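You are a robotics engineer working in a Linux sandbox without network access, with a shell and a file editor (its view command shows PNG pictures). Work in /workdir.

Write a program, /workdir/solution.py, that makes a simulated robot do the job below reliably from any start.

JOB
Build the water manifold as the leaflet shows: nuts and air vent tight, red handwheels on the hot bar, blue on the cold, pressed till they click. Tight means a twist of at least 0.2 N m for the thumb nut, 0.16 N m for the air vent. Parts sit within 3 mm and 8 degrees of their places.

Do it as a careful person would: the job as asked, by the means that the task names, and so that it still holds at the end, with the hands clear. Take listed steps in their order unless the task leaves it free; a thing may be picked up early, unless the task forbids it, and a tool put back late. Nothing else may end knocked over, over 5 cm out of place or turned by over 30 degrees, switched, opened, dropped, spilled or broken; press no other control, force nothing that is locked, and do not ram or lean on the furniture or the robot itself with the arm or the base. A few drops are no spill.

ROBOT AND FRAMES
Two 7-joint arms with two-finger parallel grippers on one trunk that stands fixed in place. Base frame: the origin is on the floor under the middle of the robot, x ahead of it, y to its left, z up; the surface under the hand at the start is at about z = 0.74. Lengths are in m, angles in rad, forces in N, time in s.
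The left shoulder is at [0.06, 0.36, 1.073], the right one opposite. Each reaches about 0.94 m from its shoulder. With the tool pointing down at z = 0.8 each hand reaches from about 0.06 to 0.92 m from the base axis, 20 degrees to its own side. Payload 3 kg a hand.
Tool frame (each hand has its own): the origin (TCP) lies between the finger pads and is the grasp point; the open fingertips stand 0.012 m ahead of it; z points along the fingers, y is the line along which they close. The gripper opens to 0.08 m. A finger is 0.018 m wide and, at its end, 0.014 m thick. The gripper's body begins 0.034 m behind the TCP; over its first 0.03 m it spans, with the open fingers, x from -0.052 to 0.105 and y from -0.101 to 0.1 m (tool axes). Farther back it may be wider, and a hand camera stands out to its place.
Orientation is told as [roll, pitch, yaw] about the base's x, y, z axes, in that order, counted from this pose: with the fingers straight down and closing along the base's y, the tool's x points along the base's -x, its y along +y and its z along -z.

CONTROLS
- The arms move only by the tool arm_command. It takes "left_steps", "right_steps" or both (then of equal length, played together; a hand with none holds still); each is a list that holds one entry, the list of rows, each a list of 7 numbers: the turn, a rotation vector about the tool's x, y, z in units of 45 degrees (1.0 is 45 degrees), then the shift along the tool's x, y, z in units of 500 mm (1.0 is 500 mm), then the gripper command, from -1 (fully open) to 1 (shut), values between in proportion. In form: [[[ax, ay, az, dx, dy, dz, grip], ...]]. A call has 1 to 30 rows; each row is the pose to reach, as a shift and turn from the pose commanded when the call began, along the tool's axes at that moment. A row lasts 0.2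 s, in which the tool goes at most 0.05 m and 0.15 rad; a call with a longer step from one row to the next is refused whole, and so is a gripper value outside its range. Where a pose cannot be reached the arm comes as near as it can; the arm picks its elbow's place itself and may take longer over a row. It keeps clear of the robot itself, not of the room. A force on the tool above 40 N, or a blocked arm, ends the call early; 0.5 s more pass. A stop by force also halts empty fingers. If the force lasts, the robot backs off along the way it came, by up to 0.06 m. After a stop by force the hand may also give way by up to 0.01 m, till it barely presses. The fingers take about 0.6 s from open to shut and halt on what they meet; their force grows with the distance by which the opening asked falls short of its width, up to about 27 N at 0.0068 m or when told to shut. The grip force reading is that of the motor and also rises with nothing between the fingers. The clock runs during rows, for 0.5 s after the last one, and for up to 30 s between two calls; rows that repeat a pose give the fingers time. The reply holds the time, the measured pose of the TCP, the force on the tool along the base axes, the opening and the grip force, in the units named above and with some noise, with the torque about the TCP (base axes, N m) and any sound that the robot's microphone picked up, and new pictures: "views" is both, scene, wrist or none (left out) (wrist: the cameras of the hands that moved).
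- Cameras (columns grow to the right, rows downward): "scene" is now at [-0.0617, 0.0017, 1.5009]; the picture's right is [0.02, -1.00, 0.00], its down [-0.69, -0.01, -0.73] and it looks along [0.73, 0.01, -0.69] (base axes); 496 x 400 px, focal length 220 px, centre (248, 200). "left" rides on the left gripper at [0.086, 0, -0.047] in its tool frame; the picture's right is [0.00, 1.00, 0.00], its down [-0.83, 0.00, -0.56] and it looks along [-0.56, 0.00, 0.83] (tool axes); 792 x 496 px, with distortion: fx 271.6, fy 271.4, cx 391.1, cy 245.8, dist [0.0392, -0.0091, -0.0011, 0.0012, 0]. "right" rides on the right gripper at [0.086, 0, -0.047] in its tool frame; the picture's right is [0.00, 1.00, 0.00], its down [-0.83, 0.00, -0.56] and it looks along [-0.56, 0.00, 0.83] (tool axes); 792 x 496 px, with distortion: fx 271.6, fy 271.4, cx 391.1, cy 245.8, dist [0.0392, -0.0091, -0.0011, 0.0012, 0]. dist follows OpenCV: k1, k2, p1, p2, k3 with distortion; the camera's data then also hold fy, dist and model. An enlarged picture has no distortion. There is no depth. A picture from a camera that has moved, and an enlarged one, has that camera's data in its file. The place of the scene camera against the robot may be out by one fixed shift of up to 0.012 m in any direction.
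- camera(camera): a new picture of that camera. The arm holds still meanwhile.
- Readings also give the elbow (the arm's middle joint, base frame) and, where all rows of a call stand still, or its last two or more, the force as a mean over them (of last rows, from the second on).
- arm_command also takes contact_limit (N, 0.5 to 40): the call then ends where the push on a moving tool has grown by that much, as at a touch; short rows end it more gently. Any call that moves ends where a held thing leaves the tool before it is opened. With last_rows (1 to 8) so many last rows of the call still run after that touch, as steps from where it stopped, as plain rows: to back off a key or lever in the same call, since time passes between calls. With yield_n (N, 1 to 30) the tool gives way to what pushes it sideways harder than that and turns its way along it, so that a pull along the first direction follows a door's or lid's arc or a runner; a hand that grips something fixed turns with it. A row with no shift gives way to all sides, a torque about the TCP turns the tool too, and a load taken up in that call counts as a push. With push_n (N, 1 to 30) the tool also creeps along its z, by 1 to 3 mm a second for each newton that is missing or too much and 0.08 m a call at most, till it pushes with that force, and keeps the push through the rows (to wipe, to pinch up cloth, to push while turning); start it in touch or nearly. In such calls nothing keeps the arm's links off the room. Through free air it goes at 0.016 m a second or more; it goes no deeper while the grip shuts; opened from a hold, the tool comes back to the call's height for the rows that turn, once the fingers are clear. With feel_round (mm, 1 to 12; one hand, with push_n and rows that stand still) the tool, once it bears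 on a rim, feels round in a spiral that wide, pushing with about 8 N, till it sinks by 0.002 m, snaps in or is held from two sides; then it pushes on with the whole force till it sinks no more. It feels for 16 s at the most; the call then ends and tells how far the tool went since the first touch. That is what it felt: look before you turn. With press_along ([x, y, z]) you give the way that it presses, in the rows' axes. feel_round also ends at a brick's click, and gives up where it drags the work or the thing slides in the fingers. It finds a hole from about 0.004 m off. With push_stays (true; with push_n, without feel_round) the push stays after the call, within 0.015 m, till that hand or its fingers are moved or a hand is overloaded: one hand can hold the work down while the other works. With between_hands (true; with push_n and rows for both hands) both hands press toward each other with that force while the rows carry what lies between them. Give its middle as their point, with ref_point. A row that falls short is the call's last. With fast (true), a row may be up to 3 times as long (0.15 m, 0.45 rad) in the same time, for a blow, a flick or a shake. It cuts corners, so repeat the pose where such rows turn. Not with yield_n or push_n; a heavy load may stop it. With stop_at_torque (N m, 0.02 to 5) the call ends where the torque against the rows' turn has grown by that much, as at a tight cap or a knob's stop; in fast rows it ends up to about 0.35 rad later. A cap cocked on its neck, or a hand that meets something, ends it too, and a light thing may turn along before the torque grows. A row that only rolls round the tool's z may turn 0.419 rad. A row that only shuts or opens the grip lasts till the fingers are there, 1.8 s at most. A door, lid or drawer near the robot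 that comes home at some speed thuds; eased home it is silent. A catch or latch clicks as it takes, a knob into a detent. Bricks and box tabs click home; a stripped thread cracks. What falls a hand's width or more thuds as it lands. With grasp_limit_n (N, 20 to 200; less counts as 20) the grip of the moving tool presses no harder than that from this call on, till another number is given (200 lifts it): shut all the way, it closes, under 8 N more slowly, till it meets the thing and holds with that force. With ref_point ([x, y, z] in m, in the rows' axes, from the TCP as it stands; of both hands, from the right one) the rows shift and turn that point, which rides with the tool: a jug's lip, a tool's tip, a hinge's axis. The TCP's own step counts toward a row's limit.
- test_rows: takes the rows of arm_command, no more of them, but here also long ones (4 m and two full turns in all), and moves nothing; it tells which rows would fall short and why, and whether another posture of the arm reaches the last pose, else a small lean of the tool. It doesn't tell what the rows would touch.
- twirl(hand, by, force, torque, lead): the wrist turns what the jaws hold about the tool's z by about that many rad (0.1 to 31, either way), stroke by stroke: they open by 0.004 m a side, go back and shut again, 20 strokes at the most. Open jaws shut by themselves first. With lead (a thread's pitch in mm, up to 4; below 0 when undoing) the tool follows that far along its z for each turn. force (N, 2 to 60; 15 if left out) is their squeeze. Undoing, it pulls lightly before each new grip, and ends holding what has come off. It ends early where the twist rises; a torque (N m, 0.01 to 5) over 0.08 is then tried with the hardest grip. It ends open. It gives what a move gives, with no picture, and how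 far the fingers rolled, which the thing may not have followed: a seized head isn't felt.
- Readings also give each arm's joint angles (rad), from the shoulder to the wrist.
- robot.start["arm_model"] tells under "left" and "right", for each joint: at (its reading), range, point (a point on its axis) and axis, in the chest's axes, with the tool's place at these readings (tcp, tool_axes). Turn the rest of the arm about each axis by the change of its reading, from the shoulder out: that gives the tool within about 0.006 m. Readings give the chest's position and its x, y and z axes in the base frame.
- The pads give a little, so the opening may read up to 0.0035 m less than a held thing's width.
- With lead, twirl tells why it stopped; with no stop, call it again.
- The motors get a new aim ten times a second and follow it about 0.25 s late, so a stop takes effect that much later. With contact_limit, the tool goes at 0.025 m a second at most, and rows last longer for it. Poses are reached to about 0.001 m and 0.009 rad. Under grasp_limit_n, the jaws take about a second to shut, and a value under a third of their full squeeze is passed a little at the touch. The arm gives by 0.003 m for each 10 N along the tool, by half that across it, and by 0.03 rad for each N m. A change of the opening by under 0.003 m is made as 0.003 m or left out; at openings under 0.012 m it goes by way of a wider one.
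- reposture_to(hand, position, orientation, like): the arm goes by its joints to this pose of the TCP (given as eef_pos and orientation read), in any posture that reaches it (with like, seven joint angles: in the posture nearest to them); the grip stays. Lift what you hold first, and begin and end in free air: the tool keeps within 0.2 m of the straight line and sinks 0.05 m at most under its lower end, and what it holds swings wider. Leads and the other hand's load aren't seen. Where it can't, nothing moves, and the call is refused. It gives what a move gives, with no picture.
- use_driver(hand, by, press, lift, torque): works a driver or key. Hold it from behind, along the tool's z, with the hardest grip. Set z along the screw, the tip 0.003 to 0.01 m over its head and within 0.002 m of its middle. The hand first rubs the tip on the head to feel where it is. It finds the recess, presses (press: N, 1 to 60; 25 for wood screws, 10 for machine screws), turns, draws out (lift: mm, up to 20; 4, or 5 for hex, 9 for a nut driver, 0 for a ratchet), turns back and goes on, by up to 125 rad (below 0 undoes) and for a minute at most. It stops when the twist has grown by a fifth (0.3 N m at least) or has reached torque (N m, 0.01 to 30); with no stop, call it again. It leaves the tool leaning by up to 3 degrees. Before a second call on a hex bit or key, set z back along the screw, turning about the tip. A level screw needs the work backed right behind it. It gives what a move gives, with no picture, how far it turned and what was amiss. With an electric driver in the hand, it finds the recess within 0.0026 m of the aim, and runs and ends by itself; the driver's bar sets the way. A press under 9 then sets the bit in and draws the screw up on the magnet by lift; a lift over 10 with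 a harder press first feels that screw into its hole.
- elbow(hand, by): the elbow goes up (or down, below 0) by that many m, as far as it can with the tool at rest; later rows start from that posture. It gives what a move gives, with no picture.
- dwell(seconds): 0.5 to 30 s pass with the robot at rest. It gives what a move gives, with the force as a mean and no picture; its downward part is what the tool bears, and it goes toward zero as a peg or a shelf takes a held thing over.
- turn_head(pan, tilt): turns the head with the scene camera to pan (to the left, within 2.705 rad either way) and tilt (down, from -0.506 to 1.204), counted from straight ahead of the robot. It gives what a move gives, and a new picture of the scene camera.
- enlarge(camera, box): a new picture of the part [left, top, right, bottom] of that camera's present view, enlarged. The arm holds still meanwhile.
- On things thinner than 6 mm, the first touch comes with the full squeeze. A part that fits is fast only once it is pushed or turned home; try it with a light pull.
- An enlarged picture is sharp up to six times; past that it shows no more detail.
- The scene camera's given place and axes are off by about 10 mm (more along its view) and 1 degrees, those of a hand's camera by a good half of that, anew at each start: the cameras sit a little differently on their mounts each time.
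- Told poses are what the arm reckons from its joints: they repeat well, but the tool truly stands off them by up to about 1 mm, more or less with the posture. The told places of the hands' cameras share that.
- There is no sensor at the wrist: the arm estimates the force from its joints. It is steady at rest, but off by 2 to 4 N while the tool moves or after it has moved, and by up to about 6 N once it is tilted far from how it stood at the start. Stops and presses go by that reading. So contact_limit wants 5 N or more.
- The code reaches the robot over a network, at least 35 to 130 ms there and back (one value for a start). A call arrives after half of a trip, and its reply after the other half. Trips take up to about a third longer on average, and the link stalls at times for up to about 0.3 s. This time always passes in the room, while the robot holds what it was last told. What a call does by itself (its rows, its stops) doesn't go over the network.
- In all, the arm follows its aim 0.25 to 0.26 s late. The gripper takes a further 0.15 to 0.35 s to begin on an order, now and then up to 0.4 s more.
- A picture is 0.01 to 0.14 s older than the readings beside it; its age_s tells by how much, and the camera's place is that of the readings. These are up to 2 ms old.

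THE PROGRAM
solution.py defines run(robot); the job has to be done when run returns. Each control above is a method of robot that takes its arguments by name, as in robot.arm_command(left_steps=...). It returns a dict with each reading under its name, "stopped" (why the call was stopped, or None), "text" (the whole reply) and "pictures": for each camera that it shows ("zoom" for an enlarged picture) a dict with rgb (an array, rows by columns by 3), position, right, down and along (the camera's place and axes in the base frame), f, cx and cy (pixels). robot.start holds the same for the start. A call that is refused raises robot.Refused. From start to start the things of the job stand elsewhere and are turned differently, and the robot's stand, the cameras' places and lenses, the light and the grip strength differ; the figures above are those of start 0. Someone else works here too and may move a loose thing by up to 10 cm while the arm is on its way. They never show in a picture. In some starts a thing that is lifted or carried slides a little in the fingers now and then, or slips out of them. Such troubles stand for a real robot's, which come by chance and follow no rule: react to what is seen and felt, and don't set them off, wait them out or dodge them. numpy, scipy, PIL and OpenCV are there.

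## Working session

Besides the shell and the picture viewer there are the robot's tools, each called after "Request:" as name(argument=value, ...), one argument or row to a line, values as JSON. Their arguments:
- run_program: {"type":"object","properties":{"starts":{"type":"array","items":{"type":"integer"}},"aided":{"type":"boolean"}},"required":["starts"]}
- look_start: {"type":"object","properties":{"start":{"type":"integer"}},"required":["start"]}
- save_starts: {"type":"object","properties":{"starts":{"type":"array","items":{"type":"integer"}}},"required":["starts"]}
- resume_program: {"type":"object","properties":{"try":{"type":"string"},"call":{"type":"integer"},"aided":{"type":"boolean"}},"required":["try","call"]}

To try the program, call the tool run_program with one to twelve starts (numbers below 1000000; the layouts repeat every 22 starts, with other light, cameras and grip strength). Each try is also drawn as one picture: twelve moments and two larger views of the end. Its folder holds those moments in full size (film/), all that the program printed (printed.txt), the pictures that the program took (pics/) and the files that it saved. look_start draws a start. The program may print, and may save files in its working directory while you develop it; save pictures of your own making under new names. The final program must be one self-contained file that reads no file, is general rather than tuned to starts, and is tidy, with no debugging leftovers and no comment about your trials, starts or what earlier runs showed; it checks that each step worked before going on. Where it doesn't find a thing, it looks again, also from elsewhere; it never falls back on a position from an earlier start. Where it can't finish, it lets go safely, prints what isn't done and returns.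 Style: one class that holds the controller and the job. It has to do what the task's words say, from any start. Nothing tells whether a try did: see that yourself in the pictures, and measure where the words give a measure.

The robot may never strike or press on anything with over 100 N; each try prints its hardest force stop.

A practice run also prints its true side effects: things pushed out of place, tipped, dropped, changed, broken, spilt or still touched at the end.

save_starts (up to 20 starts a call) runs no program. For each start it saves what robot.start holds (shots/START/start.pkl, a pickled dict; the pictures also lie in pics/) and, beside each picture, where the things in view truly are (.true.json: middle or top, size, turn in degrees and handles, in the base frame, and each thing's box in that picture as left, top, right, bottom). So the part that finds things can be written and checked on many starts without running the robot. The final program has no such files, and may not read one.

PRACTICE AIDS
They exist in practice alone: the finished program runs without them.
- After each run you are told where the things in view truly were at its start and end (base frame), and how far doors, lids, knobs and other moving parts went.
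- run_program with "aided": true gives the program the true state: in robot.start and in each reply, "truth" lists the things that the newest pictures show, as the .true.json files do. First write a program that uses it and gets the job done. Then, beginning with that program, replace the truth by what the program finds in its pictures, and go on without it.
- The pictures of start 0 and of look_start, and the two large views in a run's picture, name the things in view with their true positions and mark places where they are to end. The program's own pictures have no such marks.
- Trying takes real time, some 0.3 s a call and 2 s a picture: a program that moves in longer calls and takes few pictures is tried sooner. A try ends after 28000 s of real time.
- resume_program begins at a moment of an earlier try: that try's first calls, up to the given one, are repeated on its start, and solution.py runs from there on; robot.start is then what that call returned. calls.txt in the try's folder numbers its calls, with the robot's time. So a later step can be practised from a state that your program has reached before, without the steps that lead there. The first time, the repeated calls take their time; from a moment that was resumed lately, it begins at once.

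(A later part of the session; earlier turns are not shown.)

Request:
run_program(
  starts=[125,126,127,128,129,130,131,132,133,134,135,136],
)

```text
start 125: the program ran to its end; ended at 1676 s after 707 calls; force stops 0; side effects: none; picture: runs/038_start125/film.png
truly, at the start (base frame, m): manifold mounting board middle [0.714, 0.058, 0.782], turned -79.0 degrees; hot manifold bar middle [0.73, 0.299, 0.763], turned -2.0 degrees; valve insert middle [0.807, 0.507, 0.763], turned -93.0 degrees; valve insert middle [0.805, 0.457, 0.763], turned -93.0 degrees; valve insert middle [0.802, 0.407, 0.763], turned -93.0 degrees; cold manifold bar middle [0.746, -0.184, 0.763], turned -1.0 degrees; valve insert middle [0.857, 0.504, 0.763], turned -93.0 degrees; valve insert middle [0.855, 0.454, 0.763], turned -93.0 degrees; valve insert middle [0.852, 0.404, 0.763], turned -93.0 degrees; clamp bar middle [0.711, 0.445, 0.749], turned -3.0 degrees; clamp bar middle [0.616, 0.425, 0.749], turned -3.0 degrees; red handwheel middle [0.934, -0.259, 0.748], turned -65.0 degrees; red handwheel middle [0.843, -0.25, 0.748], turned -111.0 degrees; red handwheel middle [0.767, -0.436, 0.748], turned -106.0 degrees; blue handwheel middle [0.771, -0.282, 0.748], turned -82.0 degrees; blue handwheel middle [0.882, -0.348, 0.748], turned -96.0 degrees
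truly, at the end (base frame, m): manifold mounting board middle [0.696, 0.054, 0.782], turned -84.0 degrees; hot manifold bar middle [0.736, 0.059, 0.787], turned -84.0 degrees; valve insert middle [0.75, 0.016, 0.817], turned -129.0 degrees; valve insert middle [0.744, 0.076, 0.817], turned -129.0 degrees; valve insert middle [0.739, 0.135, 0.817], turned -115.0 degrees; cold manifold bar middle [0.638, 0.048, 0.787], turned -84.0 degrees; valve insert middle [0.651, 0.006, 0.817], turned -129.0 degrees; valve insert middle [0.646, 0.066, 0.817], turned -132.0 degrees; valve insert middle [0.64, 0.125, 0.817], turned -130.0 degrees; clamp bar middle [0.705, -0.035, 0.797], turned -84.0 degrees; clamp bar middle [0.685, 0.175, 0.797], turned -84.0 degrees; red handwheel middle [0.75, 0.016, 0.836], turned -29.0 degrees; red handwheel middle [0.744, 0.076, 0.836], turned -60.0 degrees; red handwheel middle [0.738, 0.136, 0.836], turned -56.0 degrees; blue handwheel middle [0.645, 0.066, 0.836], turned -32.0 degrees; blue handwheel middle [0.651, 0.006, 0.836], turned -45.0 degrees
Trouble: the clamp is not where it was.
The manifold is built.

start 126: the program ran to its end; ended at 1538 s after 667 calls; force stops 0; side effects: none; picture: runs/038_start126/film.png
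truly, at the start (base frame, m): manifold mounting board middle [0.768, 0.053, 0.782], turned -95.0 degrees; hot manifold bar middle [0.792, 0.291, 0.763], turned -2.0 degrees; valve insert middle [0.847, 0.494, 0.763], turned -113.0 degrees; valve insert middle [0.827, 0.448, 0.763], turned -113.0 degrees; valve insert middle [0.807, 0.402, 0.763], turned -113.0 degrees; cold manifold bar middle [0.792, -0.167, 0.763], turned 1.0 degrees; valve insert middle [0.893, 0.474, 0.763], turned -113.0 degrees; valve insert middle [0.873, 0.428, 0.763], turned -113.0 degrees; valve insert middle [0.853, 0.382, 0.763], turned -113.0 degrees; clamp bar middle [0.706, 0.419, 0.749], turned 2.0 degrees; clamp bar middle [0.615, 0.455, 0.749], turned -10.0 degrees; red handwheel middle [0.916, -0.259, 0.748], turned -56.0 degrees; red handwheel middle [0.659, -0.255, 0.748], turned -112.0 degrees; red handwheel middle [0.916, -0.375, 0.748], turned -129.0 degrees; blue handwheel middle [0.725, -0.229, 0.748], turned -78.0 degrees; blue handwheel middle [0.71, -0.369, 0.748], turned -88.0 degrees
truly, at the end (base frame, m): manifold mounting board middle [0.703, 0.057, 0.782], turned -89.0 degrees; hot manifold bar middle [0.744, 0.057, 0.787], turned -89.0 degrees; valve insert middle [0.653, 0.134, 0.817], turned -134.0 degrees; valve insert middle [0.754, 0.074, 0.817], turned -135.0 degrees; valve insert middle [0.753, 0.134, 0.817], turned -135.0 degrees; cold manifold bar middle [0.644, 0.057, 0.787], turned -89.0 degrees; valve insert middle [0.655, 0.013, 0.817], turned -150.0 degrees; valve insert middle [0.654, 0.073, 0.817], turned -150.0 degrees; valve insert middle [0.754, 0.014, 0.817], turned -149.0 degrees; clamp bar middle [0.705, -0.031, 0.797], turned -89.0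 degrees; clamp bar middle [0.702, 0.179, 0.797], turned -90.0 degrees; red handwheel middle [0.754, 0.014, 0.836], turned -25.0 degrees; red handwheel middle [0.752, 0.134, 0.836], turned -95.0 degrees; red handwheel middle [0.753, 0.074, 0.836], turned -84.0 degrees; blue handwheel middle [0.653, 0.073, 0.836], turned -47.0 degrees; blue handwheel middle [0.653, 0.133, 0.836], turned -58.0 degrees
Trouble: the clamp is not where it was.
The manifold is built.

start 127: the program ran to its end; ended at 1475 s after 633 calls; force stops 0; side effects: none; picture: runs/038_start127/film.png
truly, at the start (base frame, m): manifold mounting board middle [0.713, 0.045, 0.782], turned -97.0 degrees; hot manifold bar middle [0.76, 0.283, 0.763], turned 3.0 degrees; valve insert middle [0.851, 0.518, 0.763], turned -111.0 degrees; valve insert middle [0.832, 0.472, 0.763], turned -111.0 degrees; valve insert middle [0.814, 0.425, 0.763], turned -111.0 degrees; cold manifold bar middle [0.766, -0.18, 0.763], turned 0.0 degrees; valve insert middle [0.897, 0.5, 0.763], turned -111.0 degrees; valve insert middle [0.879, 0.454, 0.763], turned -111.0 degrees; valve insert middle [0.861, 0.407, 0.763], turned -111.0 degrees; clamp bar middle [0.722, 0.456, 0.749], turned 16.0 degrees; clamp bar middle [0.637, 0.451, 0.749], turned 1.0 degrees; red handwheel middle [0.876, -0.25, 0.748], turned -106.0 degrees; red handwheel middle [0.763, -0.317, 0.748], turned -82.0 degrees; red handwheel middle [0.821, -0.427, 0.748], turned -59.0 degrees; blue handwheel middle [0.798, -0.259, 0.748], turned -86.0 degrees; blue handwheel middle [0.825, -0.335, 0.748], turned -90.0 degrees
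truly, at the end (base frame, m): manifold mounting board middle [0.7, 0.05, 0.782], turned -92.0 degrees; hot manifold bar middle [0.74, 0.048, 0.787], turned -92.0 degrees; valve insert middle [0.654, 0.128, 0.817], turned -137.0 degrees; valve insert middle [0.75, 0.064, 0.817], turned -137.0 degrees; valve insert middle [0.753, 0.124, 0.817], turned -138.0 degrees; cold manifold bar middle [0.641, 0.052, 0.787], turned -92.0 degrees; valve insert middle [0.649, 0.008, 0.817], turned -152.0 degrees; valve insert middle [0.652, 0.069, 0.817], turned -137.0 degrees; valve insert middle [0.749, 0.004, 0.817], turned -152.0 degrees; clamp bar middle [0.697, -0.039, 0.797], turned -92.0 degrees; clamp bar middle [0.704, 0.171, 0.797], turned -92.0 degrees; red handwheel middle [0.748, 0.004, 0.836], turned -63.0 degrees; red handwheel middle [0.753, 0.124, 0.836], turned -54.0 degrees; red handwheel middle [0.75, 0.064, 0.836], turned -16.0 degrees; blue handwheel middle [0.651, 0.069, 0.836], turned -43.0 degrees; blue handwheel middle [0.649, 0.009, 0.836], turned -47.0 degrees
The manifold is built.

start 128: the program ran to its end; ended at 1724 s after 708 calls; force stops 1, the hardest at 40 N; side effects: none; picture: runs/038_start128/film.png
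truly, at the start (base frame, m): manifold mounting board middle [0.717, 0.042, 0.782], turned -98.0 degrees; hot manifold bar middle [0.827, 0.284, 0.763], turned -1.0 degrees; valve insert middle [0.782, 0.511, 0.763], turned -82.0 degrees; valve insert middle [0.789, 0.461, 0.763], turned -82.0 degrees; valve insert middle [0.796, 0.412, 0.763], turned -82.0 degrees; cold manifold bar middle [0.804, -0.194, 0.763], turned -1.0 degrees; valve insert middle [0.831, 0.518, 0.763], turned -82.0 degrees; valve insert middle [0.838, 0.468, 0.763], turned -82.0 degrees; valve insert middle [0.845, 0.419, 0.763], turned -82.0 degrees; clamp bar middle [0.718, 0.456, 0.749], turned 0.0 degrees; clamp bar middle [0.626, 0.445, 0.749], turned 18.0 degrees; red handwheel middle [0.896, -0.277, 0.748], turned -81.0 degrees; red handwheel middle [0.754, -0.319, 0.748], turned -79.0 degrees; red handwheel middle [0.875, -0.406, 0.748], turned -78.0 degrees; blue handwheel middle [0.82, -0.258, 0.748], turned -84.0 degrees; blue handwheel middle [0.854, -0.342, 0.748], turned -76.0 degrees
truly, at the end (base frame, m): manifold mounting board middle [0.7, 0.047, 0.782], turned -92.0 degrees; hot manifold bar middle [0.741, 0.045, 0.787], turned -92.0 degrees; valve insert middle [0.751, 0.061, 0.817], turned -107.0 degrees; valve insert middle [0.753, 0.121, 0.817], turned -122.0 degrees; valve insert middle [0.749, 0.001, 0.817], turned -121.0 degrees; cold manifold bar middle [0.641, 0.049, 0.787], turned -92.0 degrees; valve insert middle [0.65, 0.005, 0.817], turned -122.0 degrees; valve insert middle [0.653, 0.125, 0.817], turned -121.0 degrees; valve insert middle [0.651, 0.065, 0.817], turned -107.0 degrees; clamp bar middle [0.697, -0.042, 0.797], turned -92.0 degrees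; clamp bar middle [0.704, 0.168, 0.797], turned -92.0 degrees; red handwheel middle [0.749, 0.001, 0.836], turned -38.0 degrees; red handwheel middle [0.753, 0.121, 0.836], turned -49.0 degrees; red handwheel middle [0.751, 0.061, 0.836], turned -34.0 degrees; blue handwheel middle [0.651, 0.066, 0.836], turned -45.0 degrees; blue handwheel middle [0.649, 0.006, 0.836], turned -33.0 degrees
Trouble: the left hand does not reach its place.
The manifold is built.

start 129: the program ran to its end; ended at 1528 s after 679 calls; force stops 0; side effects: none; picture: runs/038_start129/film.png
truly, at the start (base frame, m): manifold mounting board middle [0.725, 0.053, 0.782], turned -76.0 degrees; hot manifold bar middle [0.812, 0.304, 0.763], turned 0.0 degrees; valve insert middle [0.788, 0.501, 0.763], turned -93.0 degrees; valve insert middle [0.785, 0.451, 0.763], turned -93.0 degrees; valve insert middle [0.782, 0.401, 0.763], turned -93.0 degrees; cold manifold bar middle [0.754, -0.185, 0.763], turned -2.0 degrees; valve insert middle [0.837, 0.498, 0.763], turned -93.0 degrees; valve insert middle [0.835, 0.448, 0.763], turned -93.0 degrees; valve insert middle [0.832, 0.398, 0.763], turned -93.0 degrees; clamp bar middle [0.721, 0.457, 0.749], turned 4.0 degrees; clamp bar middle [0.611, 0.385, 0.749], turned 15.0 degrees; red handwheel middle [0.861, -0.256, 0.748], turned -109.0 degrees; red handwheel middle [0.693, -0.324, 0.748], turned -88.0 degrees; red handwheel middle [0.882, -0.408, 0.748], turned -73.0 degrees; blue handwheel middle [0.763, -0.291, 0.748], turned -80.0 degrees; blue handwheel middle [0.924, -0.249, 0.748], turned -93.0 degrees
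truly, at the end (base frame, m): manifold mounting board middle [0.697, 0.05, 0.782], turned -84.0 degrees; hot manifold bar middle [0.738, 0.054, 0.787], turned -84.0 degrees; valve insert middle [0.752, 0.013, 0.817], turned -130.0 degrees; valve insert middle [0.746, 0.072, 0.817], turned -129.0 degrees; valve insert middle [0.738, 0.131, 0.817], turned -129.0 degrees; cold manifold bar middle [0.638, 0.043, 0.787], turned -84.0 degrees; valve insert middle [0.652, 0.001, 0.817], turned -129.0 degrees; valve insert middle [0.646, 0.061, 0.817], turned -129.0 degrees; valve insert middle [0.639, 0.121, 0.817], turned -129.0 degrees; clamp bar middle [0.707, -0.038, 0.797], turned -84.0 degrees; clamp bar middle [0.684, 0.171, 0.797], turned -84.0 degrees; red handwheel middle [0.745, 0.072, 0.836], turned -57.0 degrees; red handwheel middle [0.739, 0.131, 0.836], turned -51.0 degrees; red handwheel middle [0.752, 0.012, 0.836], turned -22.0 degrees; blue handwheel middle [0.639, 0.12, 0.836], turned -44.0 degrees; blue handwheel middle [0.652, 0.001, 0.836], turned -41.0 degrees
The manifold is built.

start 130: the program ran to its end; ended at 1481 s after 659 calls; force stops 0; side effects: none; picture: runs/038_start130/film.png
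truly, at the start (base frame, m): manifold mounting board middle [0.758, 0.057, 0.782], turned -87.0 degrees; hot manifold bar middle [0.787, 0.292, 0.763], turned -3.0 degrees; valve insert middle [0.824, 0.503, 0.763], turned -96.0 degrees; valve insert middle [0.819, 0.454, 0.763], turned -96.0 degrees; valve insert middle [0.814, 0.404, 0.763], turned -96.0 degrees; cold manifold bar middle [0.754, -0.165, 0.763], turned -2.0 degrees; valve insert middle [0.874, 0.498, 0.763], turned -96.0 degrees; valve insert middle [0.869, 0.448, 0.763], turned -96.0 degrees; valve insert middle [0.864, 0.399, 0.763], turned -96.0 degrees; clamp bar middle [0.739, 0.425, 0.749], turned 1.0 degrees; clamp bar middle [0.606, 0.447, 0.749], turned 1.0 degrees; red handwheel middle [0.847, -0.241, 0.748], turned -124.0 degrees; red handwheel middle [0.774, -0.316, 0.748], turned -89.0 degrees; red handwheel middle [0.818, -0.403, 0.748], turned -69.0 degrees; blue handwheel middle [0.788, -0.253, 0.748], turned -102.0 degrees; blue handwheel middle [0.833, -0.339, 0.748], turned -65.0 degrees
truly, at the end (base frame, m): manifold mounting board middle [0.704, 0.055, 0.782], turned -89.0 degrees; hot manifold bar middle [0.744, 0.055, 0.787], turned -89.0 degrees; valve insert middle [0.754, 0.012, 0.817], turned -135.0 degrees; valve insert middle [0.754, 0.072, 0.817], turned -120.0 degrees; valve insert middle [0.753, 0.132, 0.817], turned -120.0 degrees; cold manifold bar middle [0.645, 0.055, 0.787], turned -89.0 degrees; valve insert middle [0.655, 0.011, 0.817], turned -135.0 degrees; valve insert middle [0.655, 0.071, 0.817], turned -135.0 degrees; valve insert middle [0.654, 0.131, 0.817], turned -119.0 degrees; clamp bar middle [0.706, -0.034, 0.797], turned -89.0 degrees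; clamp bar middle [0.703, 0.176, 0.797], turned -89.0 degrees; red handwheel middle [0.754, 0.012, 0.836], turned -48.0 degrees; red handwheel middle [0.753, 0.132, 0.836], turned -59.0 degrees; red handwheel middle [0.753, 0.072, 0.836], turned -23.0 degrees; blue handwheel middle [0.654, 0.072, 0.836], turned -56.0 degrees; blue handwheel middle [0.655, 0.012, 0.836], turned -19.0 degrees
The manifold is built.

start 131: the program ran to its end; ended at 1661 s after 733 calls; force stops 0; side effects: none; picture: runs/038_start131/film.png
truly, at the start (base frame, m): manifold mounting board middle [0.736, 0.049, 0.782], turned -94.0 degrees; hot manifold bar middle [0.741, 0.277, 0.763], turned -1.0 degrees; valve insert middle [0.836, 0.455, 0.763], turned -96.0 degrees; valve insert middle [0.83, 0.405, 0.763], turned -96.0 degrees; cold manifold bar middle [0.752, -0.194, 0.763], turned 1.0 degrees; valve insert middle [0.891, 0.499, 0.763], turned -96.0 degrees; valve insert middle [0.885, 0.45, 0.763], turned -96.0 degrees; valve insert middle [0.88, 0.4, 0.763], turned -96.0 degrees; clamp bar middle [0.739, 0.469, 0.749], turned 26.0 degrees; clamp bar middle [0.606, 0.416, 0.749], turned -9.0 degrees; red handwheel middle [0.843, -0.265, 0.748], turned -83.0 degrees; red handwheel middle [0.761, -0.32, 0.748], turned -82.0 degrees; red handwheel middle [0.827, -0.39, 0.748], turned -63.0 degrees; blue handwheel middle [0.757, -0.258, 0.748], turned -93.0 degrees; blue handwheel middle [0.901, -0.344, 0.748], turned -93.0 degrees; blue handwheel middle [0.708, -0.408, 0.748], turned -107.0 degrees
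truly, at the end (base frame, m): manifold mounting board middle [0.703, 0.053, 0.782], turned -90.0 degrees; hot manifold bar middle [0.744, 0.052, 0.787], turned -90.0 degrees; valve insert middle [0.754, 0.009, 0.817], turned -136.0 degrees; valve insert middle [0.754, 0.069, 0.817], turned -120.0 degrees; valve insert middle [0.754, 0.128, 0.817], turned -120.0 degrees; cold manifold bar middle [0.644, 0.053, 0.787], turned -90.0 degrees; valve insert middle [0.654, 0.009, 0.817], turned -135.0 degrees; valve insert middle [0.654, 0.07, 0.817], turned -149.0 degrees; valve insert middle [0.653, 0.13, 0.817], turned -120.0 degrees; clamp bar middle [0.703, -0.036, 0.797], turned -90.0 degrees; clamp bar middle [0.703, 0.174, 0.797], turned -90.0 degrees; red handwheel middle [0.754, 0.009, 0.836], turned -23.0 degrees; red handwheel middle [0.753, 0.129, 0.836], turned -67.0 degrees; red handwheel middle [0.754, 0.069, 0.836], turned -17.0 degrees; blue handwheel middle [0.654, 0.07, 0.836], turned -47.0 degrees; blue handwheel middle [0.654, 0.01, 0.836], turned -63.0 degrees
Trouble: the insert is not seen between the fingers.
Trouble: the insert is not where it was.
The manifold is built.

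start 132: the program ran to its end; ended at 2189 s after 944 calls; force stops 1, the hardest at 40 N; side effects: none; picture: runs/038_start132/film.png
truly, at the start (base frame, m): manifold mounting board middle [0.727, 0.059, 0.782], turned -87.0 degrees; hot manifold bar middle [0.748, 0.29, 0.763], turned -2.0 degrees; valve insert middle [0.788, 0.486, 0.763], turned -60.0 degrees; valve insert middle [0.813, 0.443, 0.763], turned -60.0 degrees; valve insert middle [0.838, 0.4, 0.763], turned -60.0 degrees; cold manifold bar middle [0.756, -0.173, 0.763], turned 2.0 degrees; valve insert middle [0.832, 0.511, 0.763], turned -60.0 degrees; valve insert middle [0.857, 0.468, 0.763], turned -60.0 degrees; valve insert middle [0.882, 0.425, 0.763], turned -60.0 degrees; clamp bar middle [0.716, 0.425, 0.749], turned 4.0 degrees; clamp bar middle [0.632, 0.439, 0.749], turned 3.0 degrees; red handwheel middle [0.905, -0.268, 0.748], turned -106.0 degrees; red handwheel middle [0.749, -0.308, 0.748], turned -79.0 degrees; red handwheel middle [0.845, -0.399, 0.748], turned -104.0 degrees; blue handwheel middle [0.773, -0.247, 0.748], turned -90.0 degrees; blue handwheel middle [0.819, -0.33, 0.748], turned -80.0 degrees
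truly, at the end (base frame, m): manifold mounting board middle [0.703, 0.056, 0.782], turned -89.0 degrees; hot manifold bar middle [0.744, 0.057, 0.787], turned -89.0 degrees; valve insert middle [0.753, 0.133, 0.817], turned -59.0 degrees; valve insert middle [0.753, 0.074, 0.817], turned -59.0 degrees; valve insert middle [0.755, 0.014, 0.817], turned -90.0 degrees; cold manifold bar middle [0.644, 0.055, 0.787], turned -89.0 degrees; valve insert middle [0.653, 0.132, 0.817], turned -90.0 degrees; valve insert middle [0.654, 0.072, 0.817], turned -104.0 degrees; valve insert middle [0.655, 0.012, 0.817], turned -91.0 degrees; clamp bar middle [0.704, -0.033, 0.797], turned -90.0 degrees; clamp bar middle [0.702, 0.177, 0.797], turned -90.0 degrees; red handwheel middle [0.754, 0.014, 0.836], turned -60.0 degrees; red handwheel middle [0.753, 0.134, 0.836], turned -42.0 degrees; red handwheel middle [0.753, 0.074, 0.836], turned -59.0 degrees; blue handwheel middle [0.653, 0.072, 0.836], turned -44.0 degrees; blue handwheel middle [0.654, 0.012, 0.836], turned -34.0 degrees
Trouble: the left hand was stopped on its way (stopped in row 14 (left hand): the held thing left the tool; the commanded pose is now the measured one).
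Trouble: the nut has moved.
Trouble: the right hand was stopped on its way (stopped in row 13 (right hand): the held thing left the tool; the commanded pose is now the measured one).
Trouble: the nut has moved.
Trouble: the right hand was stopped on its way (stopped in row 4 (right hand): the held thing left the tool; the commanded pose is now the measured one).
The manifold is built.

start 133: the program ran to its end; ended at 1520 s after 664 calls; force stops 0; side effects: none; picture: runs/038_start133/film.png
truly, at the start (base frame, m): manifold mounting board middle [0.779, 0.039, 0.782], turned -87.0 degrees; hot manifold bar middle [0.747, 0.268, 0.763], turned 2.0 degrees; valve insert middle [0.839, 0.49, 0.763], turned -116.0 degrees; valve insert middle [0.817, 0.445, 0.763], turned -116.0 degrees; valve insert middle [0.795, 0.4, 0.763], turned -116.0 degrees; cold manifold bar middle [0.759, -0.182, 0.763], turned 2.0 degrees; valve insert middle [0.884, 0.468, 0.763], turned -116.0 degrees; valve insert middle [0.862, 0.423, 0.763], turned -116.0 degrees; valve insert middle [0.84, 0.378, 0.763], turned -116.0 degrees; clamp bar middle [0.723, 0.46, 0.749], turned -9.0 degrees; clamp bar middle [0.633, 0.39, 0.749], turned 26.0 degrees; red handwheel middle [0.843, -0.253, 0.748], turned -93.0 degrees; red handwheel middle [0.704, -0.25, 0.748], turned -116.0 degrees; red handwheel middle [0.869, -0.403, 0.748], turned -85.0 degrees; blue handwheel middle [0.767, -0.259, 0.748], turned -80.0 degrees; blue handwheel middle [0.851, -0.326, 0.748], turned -88.0 degrees
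truly, at the end (base frame, m): manifold mounting board middle [0.703, 0.037, 0.782], turned -90.0 degrees; hot manifold bar middle [0.744, 0.037, 0.787], turned -90.0 degrees; valve insert middle [0.653, 0.114, 0.817], turned -149.0 degrees; valve insert middle [0.753, 0.054, 0.817], turned -135.0 degrees; valve insert middle [0.753, 0.114, 0.817], turned -135.0 degrees; cold manifold bar middle [0.644, 0.037, 0.787], turned -90.0 degrees; valve insert middle [0.654, -0.007, 0.817], turned -149.0 degrees; valve insert middle [0.653, 0.053, 0.817], turned -149.0 degrees; valve insert middle [0.754, -0.006, 0.817], turned -150.0 degrees; clamp bar middle [0.704, -0.051, 0.797], turned -89.0 degrees; clamp bar middle [0.702, 0.159, 0.797], turned -89.0 degrees; red handwheel middle [0.753, 0.054, 0.836], turned -47.0 degrees; red handwheel middle [0.753, 0.114, 0.836], turned -100.0 degrees; red handwheel middle [0.754, -0.006, 0.836], turned -40.0 degrees; blue handwheel middle [0.653, 0.054, 0.836], turned -65.0 degrees; blue handwheel middle [0.653, -0.006, 0.836], turned -42.0 degrees
Trouble: the blue wheel is not where it was.
The manifold is built.

start 134: the program ran to its end; ended at 1928 s after 770 calls; force stops 1, the hardest at 40 N; side effects: none; picture: runs/038_start134/film.png
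truly, at the start (base frame, m): manifold mounting board middle [0.794, 0.047, 0.782], turned -89.0 degrees; hot manifold bar middle [0.769, 0.282, 0.763], turned 6.0 degrees; valve insert middle [0.804, 0.47, 0.763], turned -91.0 degrees; valve insert middle [0.803, 0.42, 0.763], turned -91.0 degrees; valve insert middle [0.803, 0.37, 0.763], turned -91.0 degrees; cold manifold bar middle [0.821, -0.182, 0.763], turned -2.0 degrees; valve insert middle [0.854, 0.47, 0.763], turned -91.0 degrees; valve insert middle [0.853, 0.42, 0.763], turned -91.0 degrees; valve insert middle [0.853, 0.37, 0.763], turned -91.0 degrees; clamp bar middle [0.71, 0.465, 0.749], turned -2.0 degrees; clamp bar middle [0.632, 0.457, 0.749], turned 9.0 degrees; red handwheel middle [0.813, -0.264, 0.748], turned -98.0 degrees; red handwheel middle [0.759, -0.331, 0.748], turned -92.0 degrees; red handwheel middle [0.876, -0.265, 0.748], turned -101.0 degrees; blue handwheel middle [0.754, -0.249, 0.748], turned -75.0 degrees; blue handwheel middle [0.829, -0.328, 0.748], turned -78.0 degrees
truly, at the end (base frame, m): manifold mounting board middle [0.653, 0.047, 0.782], turned -90.0 degrees; hot manifold bar middle [0.694, 0.046, 0.787], turned -90.0 degrees; valve insert middle [0.704, 0.062, 0.817], turned -120.0 degrees; valve insert middle [0.604, 0.003, 0.817], turned -174.0 degrees; valve insert middle [0.704, 0.123, 0.817], turned -119.0 degrees; cold manifold bar middle [0.594, 0.047, 0.787], turned -90.0 degrees; valve insert middle [0.604, 0.063, 0.817], turned -135.0 degrees; valve insert middle [0.604, 0.123, 0.817], turned -120.0 degrees; valve insert middle [0.704, 0.002, 0.817], turned -134.0 degrees; clamp bar middle [0.655, -0.042, 0.797], turned -90.0 degrees; clamp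 bar middle [0.652, 0.168, 0.797], turned -90.0 degrees; red handwheel middle [0.704, 0.063, 0.836], turned -52.0 degrees; red handwheel middle [0.704, 0.123, 0.836], turned -61.0 degrees; red handwheel middle [0.704, 0.003, 0.836], turned -56.0 degrees; blue handwheel middle [0.604, 0.063, 0.836], turned -29.0 degrees; blue handwheel middle [0.604, 0.003, 0.836], turned -34.0 degrees
Trouble: the left hand was stopped on its way (stopped in row 4 (left hand): the held thing left the tool; the commanded pose is now the measured one).
Trouble: the left hand was stopped on its way (stopped in row 16 (left hand): the held thing left the tool; the commanded pose is now the measured one).
Trouble: the insert is not where it was.
The manifold is built.

start 135: the program ran to its end; ended at 1477 s after 642 calls; force stops 0; side effects: none; picture: runs/038_start135/film.png
truly, at the start (base frame, m): manifold mounting board middle [0.799, 0.05, 0.782], turned -80.0 degrees; hot manifold bar middle [0.791, 0.282, 0.763], turned 3.0 degrees; valve insert middle [0.815, 0.489, 0.763], turned -105.0 degrees; valve insert middle [0.803, 0.441, 0.763], turned -105.0 degrees; valve insert middle [0.79, 0.392, 0.763], turned -105.0 degrees; cold manifold bar middle [0.742, -0.182, 0.763], turned -1.0 degrees; valve insert middle [0.863, 0.477, 0.763], turned -105.0 degrees; valve insert middle [0.851, 0.428, 0.763], turned -105.0 degrees; valve insert middle [0.838, 0.38, 0.763], turned -105.0 degrees; clamp bar middle [0.708, 0.408, 0.749], turned -2.0 degrees; clamp bar middle [0.62, 0.459, 0.749], turned -10.0 degrees; red handwheel middle [0.848, -0.256, 0.748], turned -56.0 degrees; red handwheel middle [0.764, -0.32, 0.748], turned -122.0 degrees; red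 handwheel middle [0.91, -0.31, 0.748], turned -62.0 degrees; blue handwheel middle [0.775, -0.255, 0.748], turned -79.0 degrees; blue handwheel middle [0.853, -0.337, 0.748], turned -81.0 degrees
truly, at the end (base frame, m): manifold mounting board middle [0.705, 0.043, 0.782], turned -88.0 degrees; hot manifold bar middle [0.746, 0.043, 0.787], turned -88.0 degrees; valve insert middle [0.757, 0.0, 0.817], turned -148.0 degrees; valve insert middle [0.755, 0.06, 0.817], turned -148.0 degrees; valve insert middle [0.753, 0.12, 0.817], turned -119.0 degrees; cold manifold bar middle [0.646, 0.04, 0.787], turned -88.0 degrees; valve insert middle [0.657, -0.003, 0.817], turned -148.0 degrees; valve insert middle [0.655, 0.057, 0.817], turned -133.0 degrees; valve insert middle [0.653, 0.117, 0.817], turned -118.0 degrees; clamp bar middle [0.707, -0.046, 0.797], turned -88.0 degrees; clamp bar middle [0.701, 0.164, 0.797], turned -88.0 degrees; red handwheel middle [0.755, 0.06, 0.836], turned -9.0 degrees; red handwheel middle [0.753, 0.12, 0.836], turned -89.0 degrees; red handwheel middle [0.757, 0.0, 0.836], turned -16.0 degrees; blue handwheel middle [0.655, 0.057, 0.836], turned -32.0 degrees; blue handwheel middle [0.657, -0.003, 0.836], turned -35.0 degrees
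The manifold is built.

start 136: the program ran to its end; ended at 1694 s after 713 calls; force stops 0; side effects: none; picture: runs/038_start136/film.png
truly, at the start (base frame, m): manifold mounting board middle [0.739, 0.052, 0.782], turned -90.0 degrees; hot manifold bar middle [0.79, 0.282, 0.763], turned -2.0 degrees; valve insert middle [0.822, 0.523, 0.763], turned -113.0 degrees; valve insert middle [0.803, 0.477, 0.763], turned -113.0 degrees; valve insert middle [0.783, 0.431, 0.763], turned -113.0 degrees; cold manifold bar middle [0.822, -0.176, 0.763], turned 4.0 degrees; valve insert middle [0.868, 0.504, 0.763], turned -113.0 degrees; valve insert middle [0.849, 0.458, 0.763], turned -113.0 degrees; valve insert middle [0.829, 0.412, 0.763], turned -113.0 degrees; clamp bar middle [0.711, 0.402, 0.749], turned 8.0 degrees; clamp bar middle [0.593, 0.421, 0.749], turned 2.0 degrees; red handwheel middle [0.938, -0.255, 0.748], turned -104.0 degrees; red handwheel middle [0.673, -0.291, 0.748], turned -98.0 degrees; red handwheel middle [0.899, -0.404, 0.748], turned -98.0 degrees; blue handwheel middle [0.776, -0.25, 0.748], turned -104.0 degrees; blue handwheel middle [0.85, -0.342, 0.748], turned -123.0 degrees
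truly, at the end (base frame, m): manifold mounting board middle [0.704, 0.052, 0.782], turned -90.0 degrees; hot manifold bar middle [0.745, 0.052, 0.787], turned -90.0 degrees; valve insert middle [0.653, 0.129, 0.817], turned -135.0 degrees; valve insert middle [0.755, 0.068, 0.817], turned -134.0 degrees; valve insert middle [0.754, 0.128, 0.817], turned -135.0 degrees; cold manifold bar middle [0.644, 0.052, 0.787], turned -90.0 degrees; valve insert middle [0.654, 0.008, 0.817], turned -150.0 degrees; valve insert middle [0.653, 0.068, 0.817], turned -149.0 degrees; valve insert middle [0.755, 0.008, 0.817], turned -150.0 degrees; clamp bar middle [0.704, -0.036, 0.797], turned -89.0 degrees; clamp bar middle [0.703, 0.173, 0.797], turned -89.0 degrees; red handwheel middle [0.754, 0.008, 0.836], turned -73.0 degrees; red handwheel middle [0.754, 0.128, 0.836], turned -65.0 degrees; red handwheel middle [0.754, 0.068, 0.836], turned -51.0 degrees; blue handwheel middle [0.653, 0.069, 0.836], turned -59.0 degrees; blue handwheel middle [0.654, 0.009, 0.836], turned -78.0 degrees
Trouble: the hot bar is not where it was.
The manifold is built.
```

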